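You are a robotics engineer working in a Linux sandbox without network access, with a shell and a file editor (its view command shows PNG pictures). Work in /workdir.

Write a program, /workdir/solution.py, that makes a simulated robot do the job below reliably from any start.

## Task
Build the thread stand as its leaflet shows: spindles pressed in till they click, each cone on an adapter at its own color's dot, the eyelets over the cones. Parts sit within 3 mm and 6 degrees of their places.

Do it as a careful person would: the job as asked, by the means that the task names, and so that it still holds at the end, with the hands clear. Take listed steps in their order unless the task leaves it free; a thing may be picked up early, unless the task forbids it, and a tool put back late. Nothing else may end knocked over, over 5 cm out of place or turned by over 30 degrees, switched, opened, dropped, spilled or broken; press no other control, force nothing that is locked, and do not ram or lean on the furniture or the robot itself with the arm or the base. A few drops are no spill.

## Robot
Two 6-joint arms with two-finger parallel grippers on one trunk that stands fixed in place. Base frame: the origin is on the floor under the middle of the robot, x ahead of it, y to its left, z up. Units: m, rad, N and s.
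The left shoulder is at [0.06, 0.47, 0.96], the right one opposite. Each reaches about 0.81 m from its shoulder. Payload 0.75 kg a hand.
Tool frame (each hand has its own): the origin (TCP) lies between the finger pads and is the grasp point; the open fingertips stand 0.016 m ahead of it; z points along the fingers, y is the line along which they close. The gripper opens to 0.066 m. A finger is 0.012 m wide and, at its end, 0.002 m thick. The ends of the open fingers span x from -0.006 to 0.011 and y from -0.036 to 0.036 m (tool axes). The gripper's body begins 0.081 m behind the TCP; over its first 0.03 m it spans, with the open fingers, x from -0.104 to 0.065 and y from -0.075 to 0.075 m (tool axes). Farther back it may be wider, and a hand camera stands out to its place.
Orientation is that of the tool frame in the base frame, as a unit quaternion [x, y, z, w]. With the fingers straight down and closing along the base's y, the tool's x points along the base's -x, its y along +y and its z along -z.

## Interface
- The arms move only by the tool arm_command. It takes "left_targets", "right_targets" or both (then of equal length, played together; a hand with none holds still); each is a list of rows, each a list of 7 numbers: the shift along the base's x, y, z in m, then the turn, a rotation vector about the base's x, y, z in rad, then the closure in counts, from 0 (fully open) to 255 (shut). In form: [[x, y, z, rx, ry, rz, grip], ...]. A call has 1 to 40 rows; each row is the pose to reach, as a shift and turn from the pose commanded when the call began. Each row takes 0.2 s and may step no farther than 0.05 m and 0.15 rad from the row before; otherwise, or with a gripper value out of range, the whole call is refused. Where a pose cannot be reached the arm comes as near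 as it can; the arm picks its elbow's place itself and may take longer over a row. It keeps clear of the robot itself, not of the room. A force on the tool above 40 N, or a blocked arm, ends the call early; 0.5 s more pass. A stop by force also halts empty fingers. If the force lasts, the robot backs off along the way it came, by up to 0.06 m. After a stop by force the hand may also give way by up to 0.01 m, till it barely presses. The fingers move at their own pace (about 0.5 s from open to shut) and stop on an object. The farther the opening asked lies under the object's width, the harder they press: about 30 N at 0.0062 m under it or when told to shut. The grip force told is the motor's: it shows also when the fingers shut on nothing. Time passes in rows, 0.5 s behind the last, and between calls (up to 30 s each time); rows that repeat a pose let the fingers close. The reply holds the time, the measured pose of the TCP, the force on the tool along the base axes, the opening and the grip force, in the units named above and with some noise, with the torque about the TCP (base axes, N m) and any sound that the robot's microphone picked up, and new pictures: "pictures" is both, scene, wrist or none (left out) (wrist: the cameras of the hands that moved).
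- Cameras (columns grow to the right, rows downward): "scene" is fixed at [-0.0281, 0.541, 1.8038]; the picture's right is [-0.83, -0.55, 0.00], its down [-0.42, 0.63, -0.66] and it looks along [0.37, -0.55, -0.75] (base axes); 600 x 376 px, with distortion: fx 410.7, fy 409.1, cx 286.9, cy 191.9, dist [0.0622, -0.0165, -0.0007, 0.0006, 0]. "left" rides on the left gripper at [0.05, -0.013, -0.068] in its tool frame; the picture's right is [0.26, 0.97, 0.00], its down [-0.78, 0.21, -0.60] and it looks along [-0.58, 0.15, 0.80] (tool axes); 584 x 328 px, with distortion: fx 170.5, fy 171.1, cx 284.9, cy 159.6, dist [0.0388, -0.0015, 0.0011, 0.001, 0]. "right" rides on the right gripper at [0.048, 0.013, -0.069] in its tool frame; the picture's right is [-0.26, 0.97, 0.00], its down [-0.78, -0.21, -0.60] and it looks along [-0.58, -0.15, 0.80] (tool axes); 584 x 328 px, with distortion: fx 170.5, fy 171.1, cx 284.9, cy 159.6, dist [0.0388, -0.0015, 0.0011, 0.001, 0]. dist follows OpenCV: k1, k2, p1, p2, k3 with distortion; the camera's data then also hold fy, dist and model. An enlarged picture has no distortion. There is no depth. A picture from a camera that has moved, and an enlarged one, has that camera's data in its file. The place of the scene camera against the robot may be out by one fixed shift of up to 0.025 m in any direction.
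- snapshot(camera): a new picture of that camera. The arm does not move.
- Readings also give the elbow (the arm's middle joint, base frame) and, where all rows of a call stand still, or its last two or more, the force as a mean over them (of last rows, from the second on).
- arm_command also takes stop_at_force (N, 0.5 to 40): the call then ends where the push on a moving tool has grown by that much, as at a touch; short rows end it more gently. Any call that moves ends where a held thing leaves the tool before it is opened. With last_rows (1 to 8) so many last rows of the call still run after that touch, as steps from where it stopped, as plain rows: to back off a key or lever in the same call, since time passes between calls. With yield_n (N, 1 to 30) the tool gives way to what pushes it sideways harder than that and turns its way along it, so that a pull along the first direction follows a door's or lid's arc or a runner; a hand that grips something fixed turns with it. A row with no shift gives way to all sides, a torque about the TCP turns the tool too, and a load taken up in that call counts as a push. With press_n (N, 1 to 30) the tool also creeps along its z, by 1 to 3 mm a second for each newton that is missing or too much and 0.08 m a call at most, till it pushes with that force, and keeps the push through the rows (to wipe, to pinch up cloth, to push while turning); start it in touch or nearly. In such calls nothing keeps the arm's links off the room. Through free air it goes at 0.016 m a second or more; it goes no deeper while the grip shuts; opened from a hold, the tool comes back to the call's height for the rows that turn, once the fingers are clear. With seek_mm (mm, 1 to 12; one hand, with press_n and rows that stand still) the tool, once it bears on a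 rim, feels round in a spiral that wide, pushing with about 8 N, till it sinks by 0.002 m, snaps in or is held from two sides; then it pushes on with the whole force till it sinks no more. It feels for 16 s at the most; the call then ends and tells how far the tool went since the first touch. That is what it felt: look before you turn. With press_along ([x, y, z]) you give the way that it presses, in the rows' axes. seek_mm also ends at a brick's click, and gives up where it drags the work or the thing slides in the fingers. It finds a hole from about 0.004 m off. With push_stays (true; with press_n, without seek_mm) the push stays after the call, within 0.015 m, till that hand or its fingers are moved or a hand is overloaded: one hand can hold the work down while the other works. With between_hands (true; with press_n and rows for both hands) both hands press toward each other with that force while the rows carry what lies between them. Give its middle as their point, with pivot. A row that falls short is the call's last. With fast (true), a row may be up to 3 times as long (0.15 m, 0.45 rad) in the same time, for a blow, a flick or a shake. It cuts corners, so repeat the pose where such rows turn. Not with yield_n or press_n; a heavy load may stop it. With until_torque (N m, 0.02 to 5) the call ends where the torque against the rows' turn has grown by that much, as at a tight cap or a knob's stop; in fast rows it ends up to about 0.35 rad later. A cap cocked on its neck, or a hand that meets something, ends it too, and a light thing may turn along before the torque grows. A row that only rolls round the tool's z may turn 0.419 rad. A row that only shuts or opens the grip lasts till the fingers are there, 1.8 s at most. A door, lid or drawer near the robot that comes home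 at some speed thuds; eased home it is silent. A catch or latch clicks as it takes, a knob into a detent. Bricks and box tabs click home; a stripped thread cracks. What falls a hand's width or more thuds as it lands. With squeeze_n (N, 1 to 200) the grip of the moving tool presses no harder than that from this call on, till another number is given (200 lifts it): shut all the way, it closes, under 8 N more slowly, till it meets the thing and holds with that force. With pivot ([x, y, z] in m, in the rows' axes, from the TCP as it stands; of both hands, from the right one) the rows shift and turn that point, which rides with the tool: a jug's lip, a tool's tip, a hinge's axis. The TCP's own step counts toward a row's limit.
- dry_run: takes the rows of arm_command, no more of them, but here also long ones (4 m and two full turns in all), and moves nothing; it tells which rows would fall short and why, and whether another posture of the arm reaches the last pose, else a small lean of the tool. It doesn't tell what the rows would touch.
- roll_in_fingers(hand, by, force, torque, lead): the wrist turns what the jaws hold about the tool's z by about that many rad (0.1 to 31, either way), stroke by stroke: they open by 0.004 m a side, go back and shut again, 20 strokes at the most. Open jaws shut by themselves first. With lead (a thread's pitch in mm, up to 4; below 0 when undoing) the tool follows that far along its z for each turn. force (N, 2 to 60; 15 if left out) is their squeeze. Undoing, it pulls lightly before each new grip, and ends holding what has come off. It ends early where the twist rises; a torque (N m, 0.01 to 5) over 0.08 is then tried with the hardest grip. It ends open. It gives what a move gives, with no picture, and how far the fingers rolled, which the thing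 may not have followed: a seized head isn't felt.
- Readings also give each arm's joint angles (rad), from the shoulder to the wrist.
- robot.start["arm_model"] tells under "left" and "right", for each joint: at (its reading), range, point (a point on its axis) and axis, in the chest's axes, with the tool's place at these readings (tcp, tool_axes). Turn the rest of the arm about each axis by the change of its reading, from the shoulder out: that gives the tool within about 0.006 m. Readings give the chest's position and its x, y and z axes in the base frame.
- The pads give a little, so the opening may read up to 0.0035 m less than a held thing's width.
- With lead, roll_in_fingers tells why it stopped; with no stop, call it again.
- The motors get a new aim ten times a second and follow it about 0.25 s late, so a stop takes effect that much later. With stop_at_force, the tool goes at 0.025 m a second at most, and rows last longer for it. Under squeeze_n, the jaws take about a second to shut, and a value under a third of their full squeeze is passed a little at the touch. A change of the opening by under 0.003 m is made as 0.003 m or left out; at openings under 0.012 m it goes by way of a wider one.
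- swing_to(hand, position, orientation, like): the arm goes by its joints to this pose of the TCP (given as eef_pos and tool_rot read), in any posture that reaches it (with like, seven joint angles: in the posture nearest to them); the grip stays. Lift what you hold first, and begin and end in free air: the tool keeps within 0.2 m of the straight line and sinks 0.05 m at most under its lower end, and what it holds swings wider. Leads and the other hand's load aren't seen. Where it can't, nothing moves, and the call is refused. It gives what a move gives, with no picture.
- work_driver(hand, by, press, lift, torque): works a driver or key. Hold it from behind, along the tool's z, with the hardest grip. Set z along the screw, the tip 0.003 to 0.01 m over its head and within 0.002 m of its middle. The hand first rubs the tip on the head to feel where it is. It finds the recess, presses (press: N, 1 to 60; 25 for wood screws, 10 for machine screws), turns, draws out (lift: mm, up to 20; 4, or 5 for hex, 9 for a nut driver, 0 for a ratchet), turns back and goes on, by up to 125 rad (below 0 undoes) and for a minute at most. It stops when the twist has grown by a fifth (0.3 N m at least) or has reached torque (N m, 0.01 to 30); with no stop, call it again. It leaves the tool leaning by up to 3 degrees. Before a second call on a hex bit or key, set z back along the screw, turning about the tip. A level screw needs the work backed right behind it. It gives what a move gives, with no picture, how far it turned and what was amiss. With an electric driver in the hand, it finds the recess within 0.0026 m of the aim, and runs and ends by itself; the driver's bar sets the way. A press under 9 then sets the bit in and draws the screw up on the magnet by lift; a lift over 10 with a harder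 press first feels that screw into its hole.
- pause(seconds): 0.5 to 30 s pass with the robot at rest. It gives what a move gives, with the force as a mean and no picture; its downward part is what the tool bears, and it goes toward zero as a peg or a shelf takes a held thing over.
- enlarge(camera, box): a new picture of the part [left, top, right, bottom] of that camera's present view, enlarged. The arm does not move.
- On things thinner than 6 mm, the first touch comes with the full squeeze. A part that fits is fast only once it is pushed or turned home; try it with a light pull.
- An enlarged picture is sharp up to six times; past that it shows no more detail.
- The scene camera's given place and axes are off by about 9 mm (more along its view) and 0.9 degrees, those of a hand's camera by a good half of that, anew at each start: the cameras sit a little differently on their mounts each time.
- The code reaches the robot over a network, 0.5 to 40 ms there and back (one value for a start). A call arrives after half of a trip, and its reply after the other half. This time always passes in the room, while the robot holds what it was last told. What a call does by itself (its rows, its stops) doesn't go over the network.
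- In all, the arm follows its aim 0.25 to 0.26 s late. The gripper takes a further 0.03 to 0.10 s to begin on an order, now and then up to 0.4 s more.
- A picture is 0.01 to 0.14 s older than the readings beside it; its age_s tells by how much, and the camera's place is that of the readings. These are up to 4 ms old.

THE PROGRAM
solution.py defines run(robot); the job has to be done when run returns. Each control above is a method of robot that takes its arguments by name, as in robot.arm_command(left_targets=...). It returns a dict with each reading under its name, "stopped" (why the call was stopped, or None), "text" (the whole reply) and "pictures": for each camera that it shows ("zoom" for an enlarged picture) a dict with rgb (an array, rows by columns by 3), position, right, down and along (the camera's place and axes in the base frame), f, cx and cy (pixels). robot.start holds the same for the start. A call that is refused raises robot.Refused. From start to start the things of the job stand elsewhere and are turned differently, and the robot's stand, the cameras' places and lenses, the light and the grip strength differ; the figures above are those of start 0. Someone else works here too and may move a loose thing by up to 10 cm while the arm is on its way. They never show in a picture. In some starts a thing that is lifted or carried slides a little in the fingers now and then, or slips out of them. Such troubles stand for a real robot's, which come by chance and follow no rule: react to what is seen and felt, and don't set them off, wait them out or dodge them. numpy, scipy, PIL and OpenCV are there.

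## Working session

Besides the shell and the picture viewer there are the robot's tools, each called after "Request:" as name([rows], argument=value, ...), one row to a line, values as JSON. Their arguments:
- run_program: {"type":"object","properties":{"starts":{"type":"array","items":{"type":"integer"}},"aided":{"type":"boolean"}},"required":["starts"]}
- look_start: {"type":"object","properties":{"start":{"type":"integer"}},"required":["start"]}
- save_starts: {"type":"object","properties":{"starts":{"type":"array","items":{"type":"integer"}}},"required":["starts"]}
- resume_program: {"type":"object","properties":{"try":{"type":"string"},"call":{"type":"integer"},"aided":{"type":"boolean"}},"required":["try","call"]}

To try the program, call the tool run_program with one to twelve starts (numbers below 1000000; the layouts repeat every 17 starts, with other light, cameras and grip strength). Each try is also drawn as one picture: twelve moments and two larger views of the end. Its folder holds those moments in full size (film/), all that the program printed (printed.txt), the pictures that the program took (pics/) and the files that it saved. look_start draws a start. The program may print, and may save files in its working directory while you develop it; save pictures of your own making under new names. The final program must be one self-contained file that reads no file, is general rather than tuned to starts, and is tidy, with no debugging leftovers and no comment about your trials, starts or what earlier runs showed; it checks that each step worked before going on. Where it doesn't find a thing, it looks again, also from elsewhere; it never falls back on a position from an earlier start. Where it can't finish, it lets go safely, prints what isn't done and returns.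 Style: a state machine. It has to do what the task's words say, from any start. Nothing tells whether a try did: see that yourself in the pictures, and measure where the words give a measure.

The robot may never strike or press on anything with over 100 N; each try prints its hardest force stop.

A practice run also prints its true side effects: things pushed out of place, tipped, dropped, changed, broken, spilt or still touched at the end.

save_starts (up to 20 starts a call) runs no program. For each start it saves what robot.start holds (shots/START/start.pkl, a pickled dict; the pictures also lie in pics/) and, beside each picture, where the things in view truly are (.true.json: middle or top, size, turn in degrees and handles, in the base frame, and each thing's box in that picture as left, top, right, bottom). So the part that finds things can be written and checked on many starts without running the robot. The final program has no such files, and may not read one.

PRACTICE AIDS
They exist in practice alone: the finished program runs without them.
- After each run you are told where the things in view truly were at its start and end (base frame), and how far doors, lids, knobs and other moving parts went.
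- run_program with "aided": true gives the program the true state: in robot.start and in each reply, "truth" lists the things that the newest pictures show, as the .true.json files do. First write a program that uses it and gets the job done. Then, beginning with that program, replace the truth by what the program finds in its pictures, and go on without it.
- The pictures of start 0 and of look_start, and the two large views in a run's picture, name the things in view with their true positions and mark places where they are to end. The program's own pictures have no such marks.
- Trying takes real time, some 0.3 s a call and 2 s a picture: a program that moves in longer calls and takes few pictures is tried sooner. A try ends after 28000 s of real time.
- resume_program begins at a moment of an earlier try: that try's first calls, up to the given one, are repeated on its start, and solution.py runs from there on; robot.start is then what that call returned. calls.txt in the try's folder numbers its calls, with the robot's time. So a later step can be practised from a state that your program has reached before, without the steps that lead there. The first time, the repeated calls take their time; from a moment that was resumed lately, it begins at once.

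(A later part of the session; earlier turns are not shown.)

```bash
cd /workdir/dev; cat geo.py kin.py shapes.py
```

```text
import numpy as np
import cv2
from scipy.spatial.transform import Rotation

# ---------------------------------------------------------------- geometry

MM = 0.001
DEG = np.pi / 180
EX, EY, EZ = np.eye(3)


def unit(v):
    v = np.asarray(v, float)
    return v / np.maximum(np.linalg.norm(v, axis=-1, keepdims=True), 1e-12)


def rot(vector):
    return cv2.Rodrigues(np.asarray(vector, float))[0]


def rotvec(R):
    return Rotation.from_matrix(R).as_rotvec()


def pose(R=None, p=(0, 0, 0)):
    T = np.eye(4)
    if R is not None:
        T[:3, :3] = R
    T[:3, 3] = p
    return T


def shift(x=0.0, y=0.0, z=0.0):
    return pose(None, (x, y, z))


def inv(T):
    return pose(T[:3, :3].T, -T[:3, :3].T @ T[:3, 3])


def apply(T, points):
    return np.asarray(points, float) @ T[:3, :3].T + T[:3, 3]


def moved(T, d):
    """T shifted by d[:3] and turned about its own origin by d[3:], both in the outer axes."""
    return pose(rot(d[3:]) @ T[:3, :3], T[:3, 3] + d[:3])


def gap(T, S):
    """The d for which moved(S, d) is T."""
    return np.r_[T[:3, 3] - S[:3, 3], rotvec(T[:3, :3] @ S[:3, :3].T)]


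def flat(x, y, z, yaw=0.0):
    return pose(rot(EZ * yaw), (x, y, z))


def yaw_of(T):
    return np.arctan2(T[1, 0], T[0, 0])


def along(axis, p=(0, 0, 0)):
    """A pose at p whose z is the given axis."""
    z = unit(axis)
    x = unit(np.cross(EY if abs(z[1]) < 0.9 else EX, z))
    return pose(np.c_[x, np.cross(z, x), z], p)


def angle(a, b):
    return np.arccos(np.clip(unit(a) @ unit(b), -1, 1))


def wrap(a):
    return (a + np.pi) % (2 * np.pi) - np.pi
from geo import *

# ---------------------------------------------------------------- kinematics

UPPER_ARM = np.array([0.0596, 0.0, 0.3])
FOREARM = 0.3
HAND = 0.1997
SHOULDER = {"left": np.array([0.06, 0.47, 0.96]), "right": np.array([0.06, -0.47, 0.96])}
# The joints' ranges, drawn in to keep off a straight elbow and a straight wrist.
JOINT_LOW = np.array([-1.9, -1.3, 0.55, -2.9, 0.22, -2.9])
JOINT_HIGH = np.array([1.9, 1.12, 2.6, 2.9, 2.12, 2.9])


def turn(i, j, a):
    """Rotations by the angles a that take axis i toward axis j."""
    R = np.tile(np.eye(3), np.shape(a) + (1, 1))
    R[..., i, i] = R[..., j, j] = np.cos(a)
    R[..., j, i], R[..., i, j] = np.sin(a), -np.sin(a)
    return R


def chain(side, q):
    """A point on each joint's axis, the axes and the tool's pose at the joint angles q."""
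    shoulder = SHOULDER[side]
    waist = turn(0, 1, q[0])
    upper = waist @ turn(2, 0, q[1])
    fore = upper @ turn(2, 0, q[2])
    fork = fore @ turn(0, 1, q[3])
    tool = fork @ turn(2, 0, q[4]) @ turn(0, 1, q[5])
    elbow = shoulder + upper @ UPPER_ARM
    wrist = elbow + fore[:, 2] * FOREARM
    return (np.array([shoulder, shoulder, elbow, wrist, wrist, wrist]),
            np.array([EZ, waist[:, 1], waist[:, 1], fore[:, 2], fork[:, 1], tool[:, 2]]),
            pose(tool, wrist + tool[:, 2] * HAND))


def tool_at(side, q):
    return chain(side, q)[2]


def jacobian(side, q, point):
    points, axes, _ = chain(side, q)
    return np.c_[np.cross(axes, point - points), axes].T


def joints_for(side, T):
    """Elbow-up joint angles for one tool pose or an array of them; `strain` tells whether they will do."""
    x, y, z = np.moveaxis(T[..., :3, 3] - T[..., :3, 2] * HAND - SHOULDER[side], -1, 0)
    out, upper = np.hypot(x, y), np.linalg.norm(UPPER_ARM)
    crook = np.arctan2(UPPER_ARM[0], UPPER_ARM[2])
    bend = np.arccos(np.clip((out ** 2 + z ** 2 - upper ** 2 - FOREARM ** 2) / (2 * upper * FOREARM), -1, 1))
    lift = np.arctan2(out, z) - np.arctan2(FOREARM * np.sin(bend), upper + FOREARM * np.cos(bend))
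    waist = np.arctan2(y, x)
    W = turn(2, 0, -lift - bend) @ turn(0, 1, -waist) @ T[..., :3, :3]
    return np.stack([waist, lift - crook, bend + crook, np.arctan2(W[..., 1, 2], W[..., 0, 2]),
                     np.arccos(np.clip(W[..., 2, 2], -1, 1)), np.arctan2(W[..., 2, 1], -W[..., 2, 0])], -1)


def strain(q):
    """How awkward a posture is: near zero when easy, above one near a limit, infinite beyond it."""
    room = np.minimum(q - JOINT_LOW, JOINT_HIGH - q)
    cost = (1.5 * np.maximum(1 - room / 0.35, 0) ** 2).sum(-1) + 0.1 * q[..., 3] ** 2 + 0.05 * q[..., 5] ** 2
    return np.where((room > 0).all(-1), cost, np.inf)
from geo import *
from functools import cached_property, lru_cache
from scipy.spatial import ConvexHull

# ---------------------------------------------------------------- shapes


class Shape:
    """A rigid thing as convex solids, sharp edges and round walls. Built in mm, kept in m."""

    def __init__(self, step=1.5, grain=5.0):
        self.step, self.grain = step, grain
        self.solids, self.corners, self.walls = [], [], []
        self.points, self.tangents, self.weights = np.zeros((0, 3)), np.zeros((0, 3)), np.zeros(0)

    def solid(self, corners):
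        corners = np.asarray(corners, float) * MM
        self.solids.append(np.unique(ConvexHull(corners).equations.round(7), axis=0))
        self.corners.append(corners)
        return self

    def frustum(self, r0, z0, r1, z1, at=(0, 0), wall=True):
        a = np.linspace(0, 2 * np.pi, 20, endpoint=False)
        ring = np.c_[np.cos(a), np.sin(a)]
        self.solid(np.r_[np.c_[ring * r0 + at, z0 + 0 * a], np.c_[ring * r1 + at, z1 + 0 * a]])
        if wall:
            self.walls.append(np.r_[r0, z0, r1, z1, at] * MM)
        return self

    def box(self, lx, ly, z0, z1, at=(0, 0), corner=0.0):
        x, y, k = lx / 2, ly / 2, corner * 0.6
        return self.solid([(at[0] + sx * (x - dx), at[1] + sy * (y - dy), z) for sx in (-1, 1) for sy in (-1, 1)
                           for dx, dy in {(k, 0), (0, k)} for z in (z0, z1)])

    def edge(self, points, tangents, weight):
        self.points = np.r_[self.points, points * MM]
        self.tangents = np.r_[self.tangents, unit(tangents)]
        self.weights = np.r_[self.weights, np.full(len(points), weight)]
        return self

    def line(self, a, b, weight=1.0, count=None):
        a, b = np.asarray(a, float), np.asarray(b, float)
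        n = count or max(2, int(np.linalg.norm(b - a) / self.step))
        t = np.linspace(0, 1, n + 2)[1:-1, None]
        return self.edge(a + t * (b - a), np.tile(b - a, (n, 1)), weight)

    def circle(self, r, z, at=(0, 0), weight=1.0, count=None):
        a = np.linspace(0, 2 * np.pi, count or max(16, int(2 * np.pi * r / self.step)), endpoint=False)
        c, s = np.cos(a), np.sin(a)
        return self.edge(np.c_[at[0] + r * c, at[1] + r * s, z + 0 * a], np.c_[-s, c, 0 * a], weight)

    def outline(self, lx, ly, z, at=(0, 0), corner=0.0, weight=1.0, count=None):
        x, y = lx / 2, ly / 2
        for s in (-1, 1):
            self.line((at[0] - x + corner, at[1] + s * y, z), (at[0] + x - corner, at[1] + s * y, z), weight, count)
            self.line((at[0] + s * x, at[1] - y + corner, z), (at[0] + s * x, at[1] + y - corner, z), weight, count)
        return self

    def uprights(self, lx, ly, z0, z1, at=(0, 0), weight=1.0):
        for sx in (-1, 1):
            for sy in (-1, 1):
                x, y = at[0] + sx * lx / 2, at[1] + sy * ly / 2
                self.line((x, y, z0), (x, y, z1), weight)
        return self

    @cached_property
    def vertices(self):
        return np.concatenate(self.corners)

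    @cached_property
    def ball(self):
        """Middle and radius of a ball round the whole shape."""
        middle = (self.vertices.min(0) + self.vertices.max(0)) / 2
        return middle, np.linalg.norm(self.vertices - middle, axis=1).max()

    @cached_property
    def cloud(self):
        """Points spread over the surface, about one grain apart."""
        points = [self.vertices]
        for corners in self.corners:
            for a, b, c in corners[ConvexHull(corners).simplices]:
                n = int(2 * max(np.linalg.norm(v) for v in (b - a, c - a, c - b)) / (self.grain * MM)) + 1
                u, v = np.mgrid[:n + 1, :n + 1].reshape(2, -1, 1) / n
                points.append((a + u * (b - a) + v * (c - a))[(u + v)[:, 0] < 1.001])
        points = np.concatenate(points)
        return points[np.unique(np.round(points / (self.grain * MM)), axis=0, return_index=True)[1]]

    @cached_property
    def core(self):
        """Some points well inside the shape, where a picture must show its colour."""
        rng = np.random.default_rng(0)
        areas = np.array([ConvexHull(corners).area for corners in self.corners])
        points = []
        for corners, n in zip(self.corners, np.round(72 * areas / areas.sum()).astype(int)):
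            a, b = rng.choice(corners, (2, n))
            points.append(0.8 * (a + rng.random((n, 1)) * (b - a)) + 0.2 * corners.mean(0))
        return np.concatenate(points)

    def distance(self, points):
        """How far the points lie outside the shape (never overstated); negative inside."""
        return np.min([(points @ planes[:, :3].T + planes[:, 3]).max(-1) for planes in self.solids], axis=0)

    def hides(self, eye, points, slack=-0.15 * MM):
        """Which of the points lie behind one of the solids (grown by slack), seen from the eye."""
        hidden = np.zeros(len(points), bool)
        rays = points - eye
        for planes in self.solids:
            outside = planes[:, :3] @ eye + planes[:, 3] - slack
            rate = rays @ planes[:, :3].T
            t = -outside / np.where(np.abs(rate) < 1e-12, 1e-12, rate)
            hidden |= np.where(rate < 0, t, 0).max(1) < np.where(rate >= 0, t, 1).min(1)
        return hidden

    def contour(self, eye):
        """Points, tangents and weights of the edges that show from the eye."""
        points, tangents, weights = [self.points], [self.tangents], [self.weights]
        for r0, z0, r1, z1, x, y in self.walls:
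            ex, ey = eye[0] - x, eye[1] - y
            c = (r0 + (r1 - r0) / (z1 - z0) * (eye[2] - z0)) / max(np.hypot(ex, ey), 1e-9)
            if abs(c) >= 1:
                continue
            n = max(2, int(abs(z1 - z0) / MM / self.step))
            t = np.linspace(0, 1, n + 2)[1:-1, None]
            for a in np.arctan2(ey, ex) + np.array([-1, 1]) * np.arccos(c):
                low = np.array([x + r0 * np.cos(a), y + r0 * np.sin(a), z0])
                high = np.array([x + r1 * np.cos(a), y + r1 * np.sin(a), z1])
                points.append(low + t * (high - low))
                tangents.append(np.tile(unit(high - low), (n, 1)))
                weights.append(np.ones(n))
        points, tangents, weights = map(np.concatenate, (points, tangents, weights))
        shown = ~self.hides(eye, points)
        return points[shown], tangents[shown], weights[shown]


TABLE = 0.909
PLATE_TOP = 0.018
HOLES = [np.array([-0.0139, y, PLATE_TOP]) for y in (0.099, 0.033, -0.033, -0.099)]
DOTS = [np.array([-0.0427, hole[1], 0.0185]) for hole in HOLES]
SOCKET_MOUTH = np.array([0.0342, 0.0, 0.038])
RACK_TOP = 0.028
RACK_HOLES = [np.array([0.0, y, RACK_TOP]) for y in (0.111, 0.053, -0.005, -0.063)]
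RACK_SLOT = np.array([0.0, -0.118, 0.006])
PEG, FLANGE, SPINDLE_TOP = 0.011, 0.004, 0.064
ADAPTER_TOP, CONE_TOP = 0.026, 0.082
MAST_SHOULDER, MAST_TOP = 0.140, 0.158
FINGERTIP = np.array([0.0035, 0.0, 0.016])
OPEN = 0.066


def base_shape():
    s = Shape(5.0, 8.0).box(100, 264, 4, 18, corner=8).box(21.5, 38, 18, 38, (34.2, 0), 3)
    s.outline(100, 264, 18, corner=9).outline(100, 264, 4, corner=9, weight=0.4)
    for hole, dot in zip(HOLES, DOTS):
        s.circle(4.2, 18, hole[:2] / MM, count=20).circle(4.95, 18.5, dot[:2] / MM, count=20)
    return s.outline(21.5, 38, 38, (34.2, 0), 3, 0.6, 8).outline(8.8, 24.9, 38, (34.2, 0), count=8)


def rack_shape():
    s = Shape(5.0, 5.0).box(48, 290, 0, 28, corner=4)
    s.outline(48, 290, 28, corner=5).outline(48, 290, 0, corner=5, weight=0.4)
    for hole in RACK_HOLES:
        s.circle(4.6, 28, hole[:2] / MM, count=20)
    return s


def spindle_shape():
    s = Shape(1.5, 3.0).frustum(4, -10, 4, 0).frustum(3, -11, 4, -10, wall=False).frustum(18, 0, 18, 4)
    s.frustum(5.5, 4, 5.5, 61).frustum(5.5, 61, 3.6, 64)
    return s.circle(3, -11, weight=0.4).circle(18, 0).circle(18, 4).circle(3.6, 64, weight=0.6)


def adapter_shape():
    s = Shape(1.5, 3.0).frustum(12.6, 0, 10.4, 26).circle(12.6, 0).circle(10.4, 26)
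    return s.circle(5.9, 26).circle(5.9, 0)


def cone_shape():
    s = Shape(2.5, 4.0).frustum(23, 0, 23, 3).frustum(22, 3, 16.1, 70).frustum(16.1, 70, 15, 72, wall=False)
    s.frustum(10.5, 72, 9.6, 82).circle(23, 0).circle(16.1, 70, weight=0.4)
    return s.circle(10.5, 72, weight=0.6).circle(9.6, 82).circle(6.35, 82).circle(13.3, 0)


def mast_shape():
    s = Shape(3.0, 4.0).box(8, 24, 0, 140).box(8, 14, 140, 156.5).box(5, 11, 156.5, 158)
    s.uprights(8, 24, 2, 140).outline(8, 24, 140, count=6).uprights(8, 14, 140, 156.5)
    return s.outline(5, 11, 158, weight=0.6, count=4).outline(5, 21, 0, count=6)


def bar_shape():
    s = Shape(3.0, 4.0).box(20, 32, 0, 16, corner=2).box(10, 208, 0, 6)
    for z in (0, 16):
        s.outline(19.8, 31.8, z, corner=2, count=8).outline(8.6, 14.8, z, count=6)
    s.outline(9.9, 208, 6.3).outline(9.9, 208, 0.2, weight=0.5)
    for hole in HOLES:
        at = (-48.1, hole[1] / MM)
        s.frustum(6, 2, 6, 4.3, at, wall=False).box(38, 2.6, 2, 4.3, (-24, at[1]))
        s.circle(6, 4.3, at).circle(2.9, 4.3, at, count=10)
        for d in (-1.35, 1.35):
            s.line((-41, at[1] + d, 3.3), (-8, at[1] + d, 3.3), 0.6)
    return s


def turned_shape(step, *profile):
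    """A round thing from its (radius, height) pairs."""
    s = Shape(step, 2 * step)
    for low, high in zip(profile, profile[1:]):
        s.frustum(*low, *high)
    return s.circle(*profile[0]).circle(*profile[-1])


def leaflet_shape():
    s = Shape(8.0, 20.0).solid([(x, y, z) for x, z in ((-93, 0), (96, 0), (42, 265)) for y in (-210, 210)])
    for x, z in ((-93, 0), (42, 265)):
        s.line((x, -210, z), (x, 210, z))
    return s.line((-93, -210, 0), (42, -210, 265)).line((-93, 210, 0), (42, 210, 265))


@lru_cache(maxsize=None)
def finger_shape(tenths):
    """Both fingers in the tool's frame, with the tips so many tenths of a mm apart."""
    s = Shape(1.5, 4.0)
    for side in (-1, 1):
        def corner(near, outer, back):
            return (3.5 + (5 + 0.2 * back if near else -5 - 0.355 * back),
                    side * (tenths / 20 + (1.8 + 0.45 * back if outer else 0.1 * back)), 16 - back)
        root = [(x, side * (tenths / 20 + y), z) for x, z in ((-27, -56), (26, -56), (-17, -81), (17, -81))
                for y in (7, 29)]
        s.solid([corner(near, outer, back) for near in (0, 1) for outer in (0, 1) for back in (0, 52)])
        s.solid([corner(near, outer, 52) for near in (0, 1) for outer in (0, 1)] + root)
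        for near, outer, weight in ((0, 0, 1), (0, 1, 1), (1, 1, 1), (1, 0, 0.5)):
            s.line(corner(near, outer, 0), corner(near, outer, 30), weight)
        s.line(corner(0, 0, 0), corner(1, 0, 0), 2.0, 8)
    return s


def fingers(width):
    return finger_shape(int(round(width / MM * 10)))


def palm_shape(side):
    """The rest of the hand: rail, hand camera, motor, the large camera on its stalk, and the wrist."""
    s = Shape(grain=8.0).box(44, 154, -113, -81).box(50, 24, -94, -68, (43, 13 if side == "right" else -13))
    s.box(70, 40, -150, -108, (-12, 0)).box(40, 20, -140, -118, (-58, 0)).box(60, 60, -225, -150)
    return s.solid([(x, y, z) for x, z in ((-104, -97), (-118, -122), (-78, -143), (-62, -118)) for y in (-27, 27)])


BASE, RACK, SPINDLE, ADAPTER = base_shape(), rack_shape(), spindle_shape(), adapter_shape()
CONE, MAST, BAR = cone_shape(), mast_shape(), bar_shape()
LEAFLET, VASE = leaflet_shape(), turned_shape(5.0, (36, 0), (55, 65), (47, 110), (25, 155), (35, 201))
DISH, SPOOL = turned_shape(5.0, (32, 0), (58, 18), (70, 42)), turned_shape(2.0, (14, 0), (14, 42))
THIMBLE = turned_shape(1.5, (10, 0), (8, 18), (5, 22))
LINK = Shape(grain=15.0).frustum(45, -40, 45, 320)
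PALM = {side: palm_shape(side) for side in ("left", "right")}
```

```bash
cd /workdir/dev; cat vis.py belief.py
```

```text
from shapes import *
from collections import namedtuple

# ---------------------------------------------------------------- pictures

GAMMA = 2.2
BINS = 8

# Middle and tolerance of each material's warmth, hue and lightness (logarithms; the last two against the table).
PAINTS = {"table": ((0.80, 0.00, 0.0), (0.32, 0.11, 0.9)), "wood": ((0.80, -0.19, 0.3), (0.35, 0.10, 0.7)),
          "beige": ((0.24, -0.10, 0.8), (0.20, 0.075, 0.55)), "grey": ((0.00, 0.01, 0.3), (0.32, 0.11, 0.62)),
          "white": ((0.05, 0.00, 1.0), (0.33, 0.11, 1.05)), "steel": ((0.15, 0.03, 0.3), (0.42, 0.13, 1.3)),
          "tan": ((0.42, -0.09, 0.8), (0.22, 0.10, 0.55)),
          "black": ((0.00, 0.00, -0.6), (0.35, 0.20, 1.0)), "mint": ((0.05, -0.45, 0.5), (0.35, 0.28, 1.0)),
          "red": ((1.20, 1.00, -0.2), (0.60, 0.55, 1.2)), "yellow": ((1.40, -1.10, 0.7), (0.70, 0.60, 1.2)),
          "green": ((-0.20, -1.25, 0.4), (0.45, 0.55, 1.2)), "blue": ((-1.00, 0.16, 0.1), (0.55, 0.35, 1.2))}


class Picture:
    """One picture with its lens; `pose` is where its camera is taken to be."""

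    def __init__(self, data):
        self.rgb = np.ascontiguousarray(data["rgb"])
        self.height, self.width = self.rgb.shape[:2]
        self.f = np.array([data["f"], data.get("fy", data["f"])], float)
        self.centre = np.array([data["cx"], data["cy"]], float) - 0.5
        self.dist = np.asarray(data.get("dist", np.zeros(5)), float)
        u, _, vt = np.linalg.svd(np.c_[data["right"], data["down"], data["along"]])
        self.pose = pose(u @ vt, data["position"])
        self.edge_maps, self.paint_maps = {}, {}

    @property
    def eye(self):
        return self.pose[:3, 3]

    @cached_property
    def light(self):
        """The picture in linear light, where a blurred edge keeps its true place."""
        return cv2.GaussianBlur((self.rgb.astype(np.float32) / 255) ** GAMMA, (0, 0), 0.8)

    @cached_property
    def tone(self):
        """Warmth, hue and lightness of each pixel."""
        red, green, blue = np.moveaxis(np.log(cv2.GaussianBlur(self.rgb.astype(np.float32), (0, 0), 0.8) + 4), 2, 0)
        warmth, hue = red - blue, red + blue - 2 * green
        table = (warmth > 0.5) & (np.abs(hue) < 0.12)
        if table.mean() < 0.02:
            return np.dstack([warmth, hue, green - 4.2])
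        return np.dstack([warmth, hue - np.percentile(hue[table], 60), green - np.median(green[table])])

    def likeness(self, paint):
        """For each pixel, from 0 to 1, how much it looks like one of the materials named."""
        if paint not in self.paint_maps:
            misses = [cv2.transform(np.square(np.square((self.tone - middle) / tolerance)), np.ones((1, 3)))
                      for middle, tolerance in np.float32([PAINTS[name] for name in paint.split()])]
            self.paint_maps[paint] = np.exp(-np.min(misses, axis=0))
        return self.paint_maps[paint]

    def silhouette(self, shape, T):
        mask = np.zeros((self.height, self.width), np.uint8)
        for corners in shape.corners:
            points = apply(T, corners)
            points = points[(points - self.eye) @ self.pose[:3, 2] > 0.005]
            if len(points) > 2:
                cv2.fillConvexPoly(mask, cv2.convexHull(self.project(points).round().astype(np.int32)), 1)
        return mask > 0

    def project(self, points):
        local = apply(inv(self.pose), points)
        xy = (local[..., :2] / np.maximum(local[..., 2:], 1e-4)).clip(-3, 3)
        if self.dist.any():
            k1, k2, p1, p2, _ = self.dist
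            x, y = xy[..., 0], xy[..., 1]
            r2 = x * x + y * y
            k = 1 + k1 * r2 + k2 * np.minimum(r2, 4) ** 2
            xy = np.stack([x * k + 2 * p1 * x * y + p2 * (r2 + 2 * x * x),
                           y * k + p1 * (r2 + 2 * y * y) + 2 * p2 * x * y], -1)
        return xy * self.f + self.centre

    def rays(self, pixels):
        bent = (np.asarray(pixels, float).reshape(-1, 2) - self.centre) / self.f
        xy = cv2.undistortPoints(bent[:, None], np.eye(3), self.dist)[:, 0]
        return unit(np.c_[xy, np.ones(len(xy))] @ self.pose[:3, :3].T)

    def on_level(self, pixels, z):
        rays = self.rays(pixels)
        return self.eye + rays * ((z - self.eye[2]) / np.minimum(rays[:, 2], -1e-3))[:, None]

    def before(self, x):
        """The pixels that look down past the table's level short of that x."""
        columns, rows = np.meshgrid(np.arange(4, self.width, 8), np.arange(4, self.height, 8))
        ahead = self.on_level(np.c_[columns.ravel(), rows.ravel()], TABLE)[:, 0].reshape(rows.shape)
        return cv2.resize(ahead.clip(-1, 1).astype(np.float32), (self.width, self.height)) < x

    def inside(self, pixels, margin=0):
        return ((pixels >= margin) & (pixels <= (self.width - 1 - margin, self.height - 1 - margin))).all(-1)

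    def find_edges(self, pixels, normals, reach):
        """Offset along each normal to the best edge within reach (pixels), and that edge's strength."""
        n = int(np.ceil(reach)) + 2
        s = np.arange(-n, n + 1)
        line = pixels[:, None] + normals[:, None] * s[:, None]
        side = normals[:, None, ::-1] * (1.5, -1.5)
        profile = sum(sample(self.light, line + k * side) for k in (-1, 0, 1)) / 3
        slope = np.linalg.norm(profile[:, 2:] - profile[:, :-2], axis=2)
        shade = 255 * profile ** (1 / GAMMA)
        strength = np.linalg.norm(shade[:, 3:-1] - shade[:, 1:-3], axis=2) / 2
        peak = (slope[:, 1:-1] >= slope[:, :-2]) & (slope[:, 1:-1] >= slope[:, 2:])
        worth = peak * np.sqrt(strength) * np.exp(-0.5 * (s[2:-2] / (0.6 * reach)) ** 2)
        k, rows = worth.argmax(1), np.arange(len(pixels))
        a, b, c = slope[rows, k], slope[rows, k + 1], slope[rows, k + 2]
        fine = (0.5 * (a - c) / np.minimum(a - 2 * b + c, -1e-9)).clip(-0.5, 0.5)
        return s[k + 2] + fine, strength[rows, k] * (worth.max(1) > 0)

    def edge_map(self, scale):
        """For each edge direction, how clearly such an edge lies within about `scale` pixels."""
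        if scale not in self.edge_maps:
            small = cv2.resize(self.rgb.astype(np.float32), (self.width // scale, self.height // scale),
                               interpolation=cv2.INTER_AREA)
            small = cv2.GaussianBlur(small, (0, 0), 1.0 if scale == 1 else 0.6)
            gx, gy = cv2.Sobel(small, cv2.CV_32F, 1, 0) / 8, cv2.Sobel(small, cv2.CV_32F, 0, 1) / 8
            xx, yy, xy = (gx * gx).sum(2), (gy * gy).sum(2), (gx * gy).sum(2)
            turn, power = 0.5 * np.arctan2(2 * xy, xx - yy), xx + yy
            clear = power / (power + 40 * scale ** 0.5)
            maps = np.array([cv2.GaussianBlur(clear * np.cos(turn - k * np.pi / BINS) ** 6, (0, 0), 0.8)
                             for k in range(BINS)], np.float32)
            self.edge_maps[scale] = np.pad(maps - 0.7 * maps.mean(0), ((0, 0), (1, 1), (1, 1)))
        return self.edge_maps[scale]

    def edge_score(self, pixels, bins, scale):
        maps = self.edge_map(scale)
        ratio = np.array([maps.shape[2] - 2, maps.shape[1] - 2]) / (self.width, self.height)
        cell = ((pixels + 0.5) * ratio + 1).clip(0, (maps.shape[2] - 1, maps.shape[1] - 1)).astype(int)
        return maps[bins, cell[..., 1], cell[..., 0]]


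def sample(image, pixels):
    """The image's values at the pixels (any array that ends in column and row)."""
    pixels = np.asarray(pixels, np.float32)
    grid = pixels.reshape(-1, pixels.shape[-2], 2)
    out = cv2.remap(image, grid, None, cv2.INTER_LINEAR, borderMode=cv2.BORDER_REPLICATE)
    return out.reshape(pixels.shape[:-1] + image.shape[2:])


def grown(mask, pixels):
    return cv2.dilate(mask.astype(np.uint8), np.ones((2 * pixels + 1,) * 2)) > 0


def hidden_by(blockers, eye, points, slack=0.7 * MM):
    """Which points are hidden from the eye by any of the (shape, pose) pairs."""
    hidden = np.zeros(len(points), bool)
    rays = points - eye
    for shape, T in blockers:
        middle, radius = shape.ball
        to = apply(T, middle) - eye
        t = (rays @ to / (rays * rays).sum(1)).clip(0, 1)
        near = ~hidden & (np.linalg.norm(rays * t[:, None] - to, axis=1) < radius + slack)
        if near.any():
            back = inv(T)
            ahead = points[near] - unit(rays[near]) * 4 * slack
            hidden[near] = shape.hides(apply(back, eye), apply(back, ahead), slack)
    return hidden


# ---------------------------------------------------------------- fitting shapes to pictures

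Outline = namedtuple("Outline", "points pixels normals weights")
Fit = namedtuple("Fit", "pose info support share cover")


def leverage_at(offset, axes):
    """Takes a shift and turn in the given axes to the shift and turn at a point `offset` from the pivot."""
    M = np.zeros((6, 6))
    M[:3, :3] = M[3:, 3:] = axes
    M[:3, 3:] = np.cross(axes.T, offset).T
    return M


def spread(shifts, turns, axes=np.eye(3), pivot=(0, 0, 0)):
    """Covariance of a pose from its doubt along and about some axes, turning about an offset pivot."""
    M = leverage_at(-np.asarray(pivot, float), axes)
    doubt = np.r_[np.broadcast_to(shifts, 3), np.broadcast_to(turns, 3)]
    return M @ np.diag(np.maximum(doubt, 1e-5) ** 2) @ M.T


def outline(picture, shape, T, blockers):
    points, tangents, weights = shape.contour(apply(inv(T), picture.eye))
    points, tangents = apply(T, points), tangents @ T[:3, :3].T
    pixels = picture.project(points)
    shown = picture.inside(pixels, 3)
    shown[shown] = ~hidden_by(blockers, picture.eye, points[shown])
    points, pixels = points[shown], pixels[shown]
    step = picture.project(points + tangents[shown] * shape.step * MM * 0.1) - pixels
    crowding = np.minimum(1, np.linalg.norm(step, axis=1) * 10 / 2.5)
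    return Outline(points, pixels, unit(step)[:, ::-1] * (1, -1), weights[shown] * crowding)


def leverage(picture, line, origin):
    """Pixels that each outline point moves along its normal for a shift or turn of the shape."""
    slope = np.stack([((picture.project(line.points + e * 1e-5) - line.pixels) * line.normals).sum(1) / 1e-5
                      for e in np.eye(3)], 1)
    return np.c_[slope, np.cross(line.points - origin, slope)]


def core_in_view(picture, shape, T, blockers):
    points = apply(T, shape.core)
    return points[picture.inside(picture.project(points)) & ~hidden_by(blockers, picture.eye, points)]


def search(picture, shape, paint, T, cov, blockers, keep=3):
    """The few poses within the doubt `cov` of T that match the picture's edges and colours best."""
    line, core = outline(picture, shape, T, blockers), core_in_view(picture, shape, T, blockers)
    if len(line.points) < 12 or len(core) < 4:
        return [T]
    J = leverage(picture, line, T[:3, 3])
    blur = np.sqrt(((J @ cov) * J).sum(1).mean())
    if blur < 1.5:
        return [T]
    rng = np.random.default_rng(0)
    some = rng.permutation(len(line.points))[:110]
    arms = np.r_[line.points[some], rng.permutation(core)[:30]] - T[:3, 3]
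    weights = line.weights[some] / line.weights[some].sum()
    bins = np.round(np.arctan2(line.normals[some, 1], line.normals[some, 0]) / np.pi * BINS).astype(int) % BINS
    root = np.linalg.cholesky(cov)
    _, gain, modes = np.linalg.svd(J @ root / np.sqrt(len(J)), full_matrices=False)
    size = np.ptp(line.pixels, axis=0).max()
    scale = int(np.clip(2 ** np.round(np.log2(max(1, min(blur / 3, size / 24)))), 1, 8))
    tries = np.r_[np.zeros((1, 6)), rng.normal(size=(int(np.clip(150 * (blur / scale) ** 2, 400, 8000)), 6)) * 1.2]
    scales = [scale] + [s for s in (8, 4, 2, 1) if s <= scale] + [1]
    for level, scale in enumerate(scales):
        d = tries @ root.T
        pixels = picture.project(T[:3, 3] + d[:, None, :3]
                                 + arms @ Rotation.from_rotvec(d[:, 3:]).as_matrix().transpose(0, 2, 1))
        score = (picture.edge_score(pixels[:, :len(some)], bins, scale) @ weights - 0.002 * (tries ** 2).sum(1)
                 + 0.3 * sample(picture.likeness(paint), pixels[:, len(some):]).mean(1))
        last = level == len(scales) - 1
        best = distinct(tries, tries @ modes.T * gain, score, 3 if last else 0.7 * scale, keep if last else 24)
        jitter = rng.normal(size=(len(best), 40, 6)) * np.minimum(0.6, 0.55 * scale / gain) @ modes
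        jitter[:, 0] = 0
        tries = (best[:, None] + jitter).reshape(-1, 6)
    return [moved(T, root @ b) for b in best]


def distinct(items, places, scores, apart, count):
    """The items with the best scores, leaving out those whose place is near that of a better one."""
    order, chosen = np.argsort(-scores)[:600], []
    while len(order) and len(chosen) < count:
        chosen.append(order[0])
        order = order[np.linalg.norm(places[order] - places[order[0]], axis=1) > apart]
    return items[chosen]


def refine(picture, shape, paint, T, prior, cov, blockers):
    """Pull the shape's outline onto the nearest edges, held back by the prior pose and its doubt."""
    stiff = np.linalg.inv(cov)
    for reach in (5, 4, 3, 2.5, 2.5):
        line = outline(picture, shape, T, blockers)
        if not len(line.points):
            return Fit(prior, np.zeros((6, 6)), 0.0, 0.0, 0.0)
        J = leverage(picture, line, T[:3, 3])
        offset, strength = picture.find_edges(line.pixels, line.normals, reach)
        weights, pull, d = line.weights * ((strength - 1.5) / 4).clip(0, 1), stiff @ gap(prior, T), np.zeros(6)
        for width in (reach / 3, reach / 4.5, reach / 6):
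            w = weights / (1 + ((offset - J @ d) / width) ** 2) ** 1.5
            info = J.T @ (J * w[:, None])
            d = np.linalg.solve(info + stiff, J.T @ (w * offset) + pull)
        T = moved(T, d)
    support = weights @ np.exp(-0.5 * ((offset - J @ d) / 0.7) ** 2)
    core = core_in_view(picture, shape, T, blockers)
    cover = sample(picture.likeness(paint), picture.project(core)).mean() if len(core) else 0.0
    return Fit(T, info, support, support / max(line.weights.sum(), 1.0), cover)


def fit(picture, shape, paint, T, cov, blockers, keep=3):
    """The shape's pose near T that suits the picture best, with the evidence for it."""
    stiff = np.linalg.inv(cov)
    fits = [refine(picture, shape, paint, start, T, cov, blockers)
            for start in search(picture, shape, paint, T, cov, blockers, keep)]
    return max(fits, key=lambda f: merit(f) - 0.5 * gap(f.pose, T) @ stiff @ gap(f.pose, T))


def merit(found):
    return found.support * (found.share * found.cover) ** 0.5
from vis import *
from kin import *

# ---------------------------------------------------------------- what is where, and how surely

MODEL_DOUBT = spread(0.15 * MM, 0.08 * DEG)


class Belief:
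    """One Kalman filter over the arms' joint offsets, the cameras' mounts and the poses of all things."""

    def __init__(self):
        self.frames, self.cov = [], np.zeros((0, 0))

    def add(self, frame):
        self.frames.append(frame)
        self.cov = np.pad(self.cov, (0, 6))
        return slice(len(self.cov) - 6, len(self.cov))

    def relation(self, thing, viewer):
        """How a thing's pose against the viewer depends on the error terms, and its covariance."""
        point = thing.pose[:3, 3]
        H = thing.slope(point) - viewer.slope(point)
        return H, H @ self.cov @ H.T

    def learn(self, H, info, pull):
        """Take in a measurement of H @ errors, given as its information matrix and vector."""
        gain = self.cov @ H.T @ np.linalg.inv(np.eye(6) + info @ (H @ self.cov @ H.T + MODEL_DOUBT))
        step = gain @ pull
        self.cov = self.cov - gain @ info @ H @ self.cov
        self.cov = (self.cov + self.cov.T) / 2
        for frame in self.frames:
            frame.nudge(step[frame.index])


class Frame:
    """A pose that is estimated, in the room or riding on a parent frame."""

    def __init__(self, belief, T, cov, parent=None):
        self.belief, self.index = belief, belief.add(self)
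        self.put(T, cov, parent)

    def put(self, T, cov, parent=None):
        """Forget what was known; T and cov are in the parent's axes."""
        self.local, self.parent = T, parent
        self.belief.cov[self.index] = 0
        self.belief.cov[:, self.index] = 0
        self.loosen(cov)

    def loosen(self, cov):
        self.belief.cov[self.index, self.index] += cov

    def nudge(self, d):
        self.local = moved(self.local, d)

    @property
    def pose(self):
        return self.parent.pose @ self.local if self.parent else self.local

    def slope(self, point):
        """The shift and turn at a point riding on this frame, for each error term."""
        J = self.parent.slope(point) if self.parent else np.zeros((6, len(self.belief.cov)))
        axes = self.parent.pose[:3, :3] if self.parent else np.eye(3)
        J[:, self.index] = leverage_at(point - self.pose[:3, 3], axes)
        return J


class Camera(Frame):
    """A camera whose true mount is learnt from what it sees."""

    def __init__(self, belief, robot, name, arm=None):
        self.robot, self.name, self.arm = robot, name, arm
        self.view = Picture(robot.start["pictures"][name])
        if arm:
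            self.told_mount = inv(arm.reading) @ self.view.pose
            super().__init__(belief, self.told_mount, spread(5 * MM, 0.6 * DEG), arm)
        else:
            super().__init__(belief, self.view.pose, spread(14 * MM, 0.8 * DEG))

    def pixels(self, points):
        self.view.pose = self.pose
        return self.view.project(points)

    def take(self, points=None):
        """A new picture: the whole view, or enlarged to what it takes to show the points."""
        size = np.array([self.view.width, self.view.height])
        part = 1.0
        if points is not None:
            pixels = self.pixels(points).clip(0, size)
            part = max((np.ptp(pixels, axis=0) / size).max() * 1.05, 1 / 6)
        if part > 0.8:
            data = self.robot.snapshot(camera=self.name)["pictures"][self.name]
        else:
            corner = ((pixels.min(0) + pixels.max(0) - part * size) / 2).clip(0, size * (1 - part))
            box = [int(v) for v in np.r_[corner, corner + part * size]]
            data = self.robot.enlarge(camera=self.name, box=box)["pictures"]["zoom"]
        return self.develop(data)

    def develop(self, data):
        picture = Picture(data)
        if self.arm:
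            self.arm.reading = picture.pose @ inv(self.told_mount)
        picture.pose = self.pose
        return picture

    def measure(self, picture, thing, blockers, sighted=False):
        """Fit the thing to a picture just taken and, if it is really there, learn from that."""
        picture.pose, T, kind = self.pose, thing.pose, thing.kind
        H, doubt = self.belief.relation(thing, self)
        doubt = 1.5 * doubt + MODEL_DOUBT
        found = (refine(picture, kind.shape, kind.paint, T, T, doubt, blockers) if sighted
                 else fit(picture, kind.shape, kind.paint, T, doubt, blockers))
        step = gap(found.pose, T)
        pull = np.linalg.solve(doubt, step)
        if not kind.matches(found) or step @ pull > 25:
            return None
        self.belief.learn(H, found.info, pull + found.info @ step)
        picture.pose = self.pose
        return found
```

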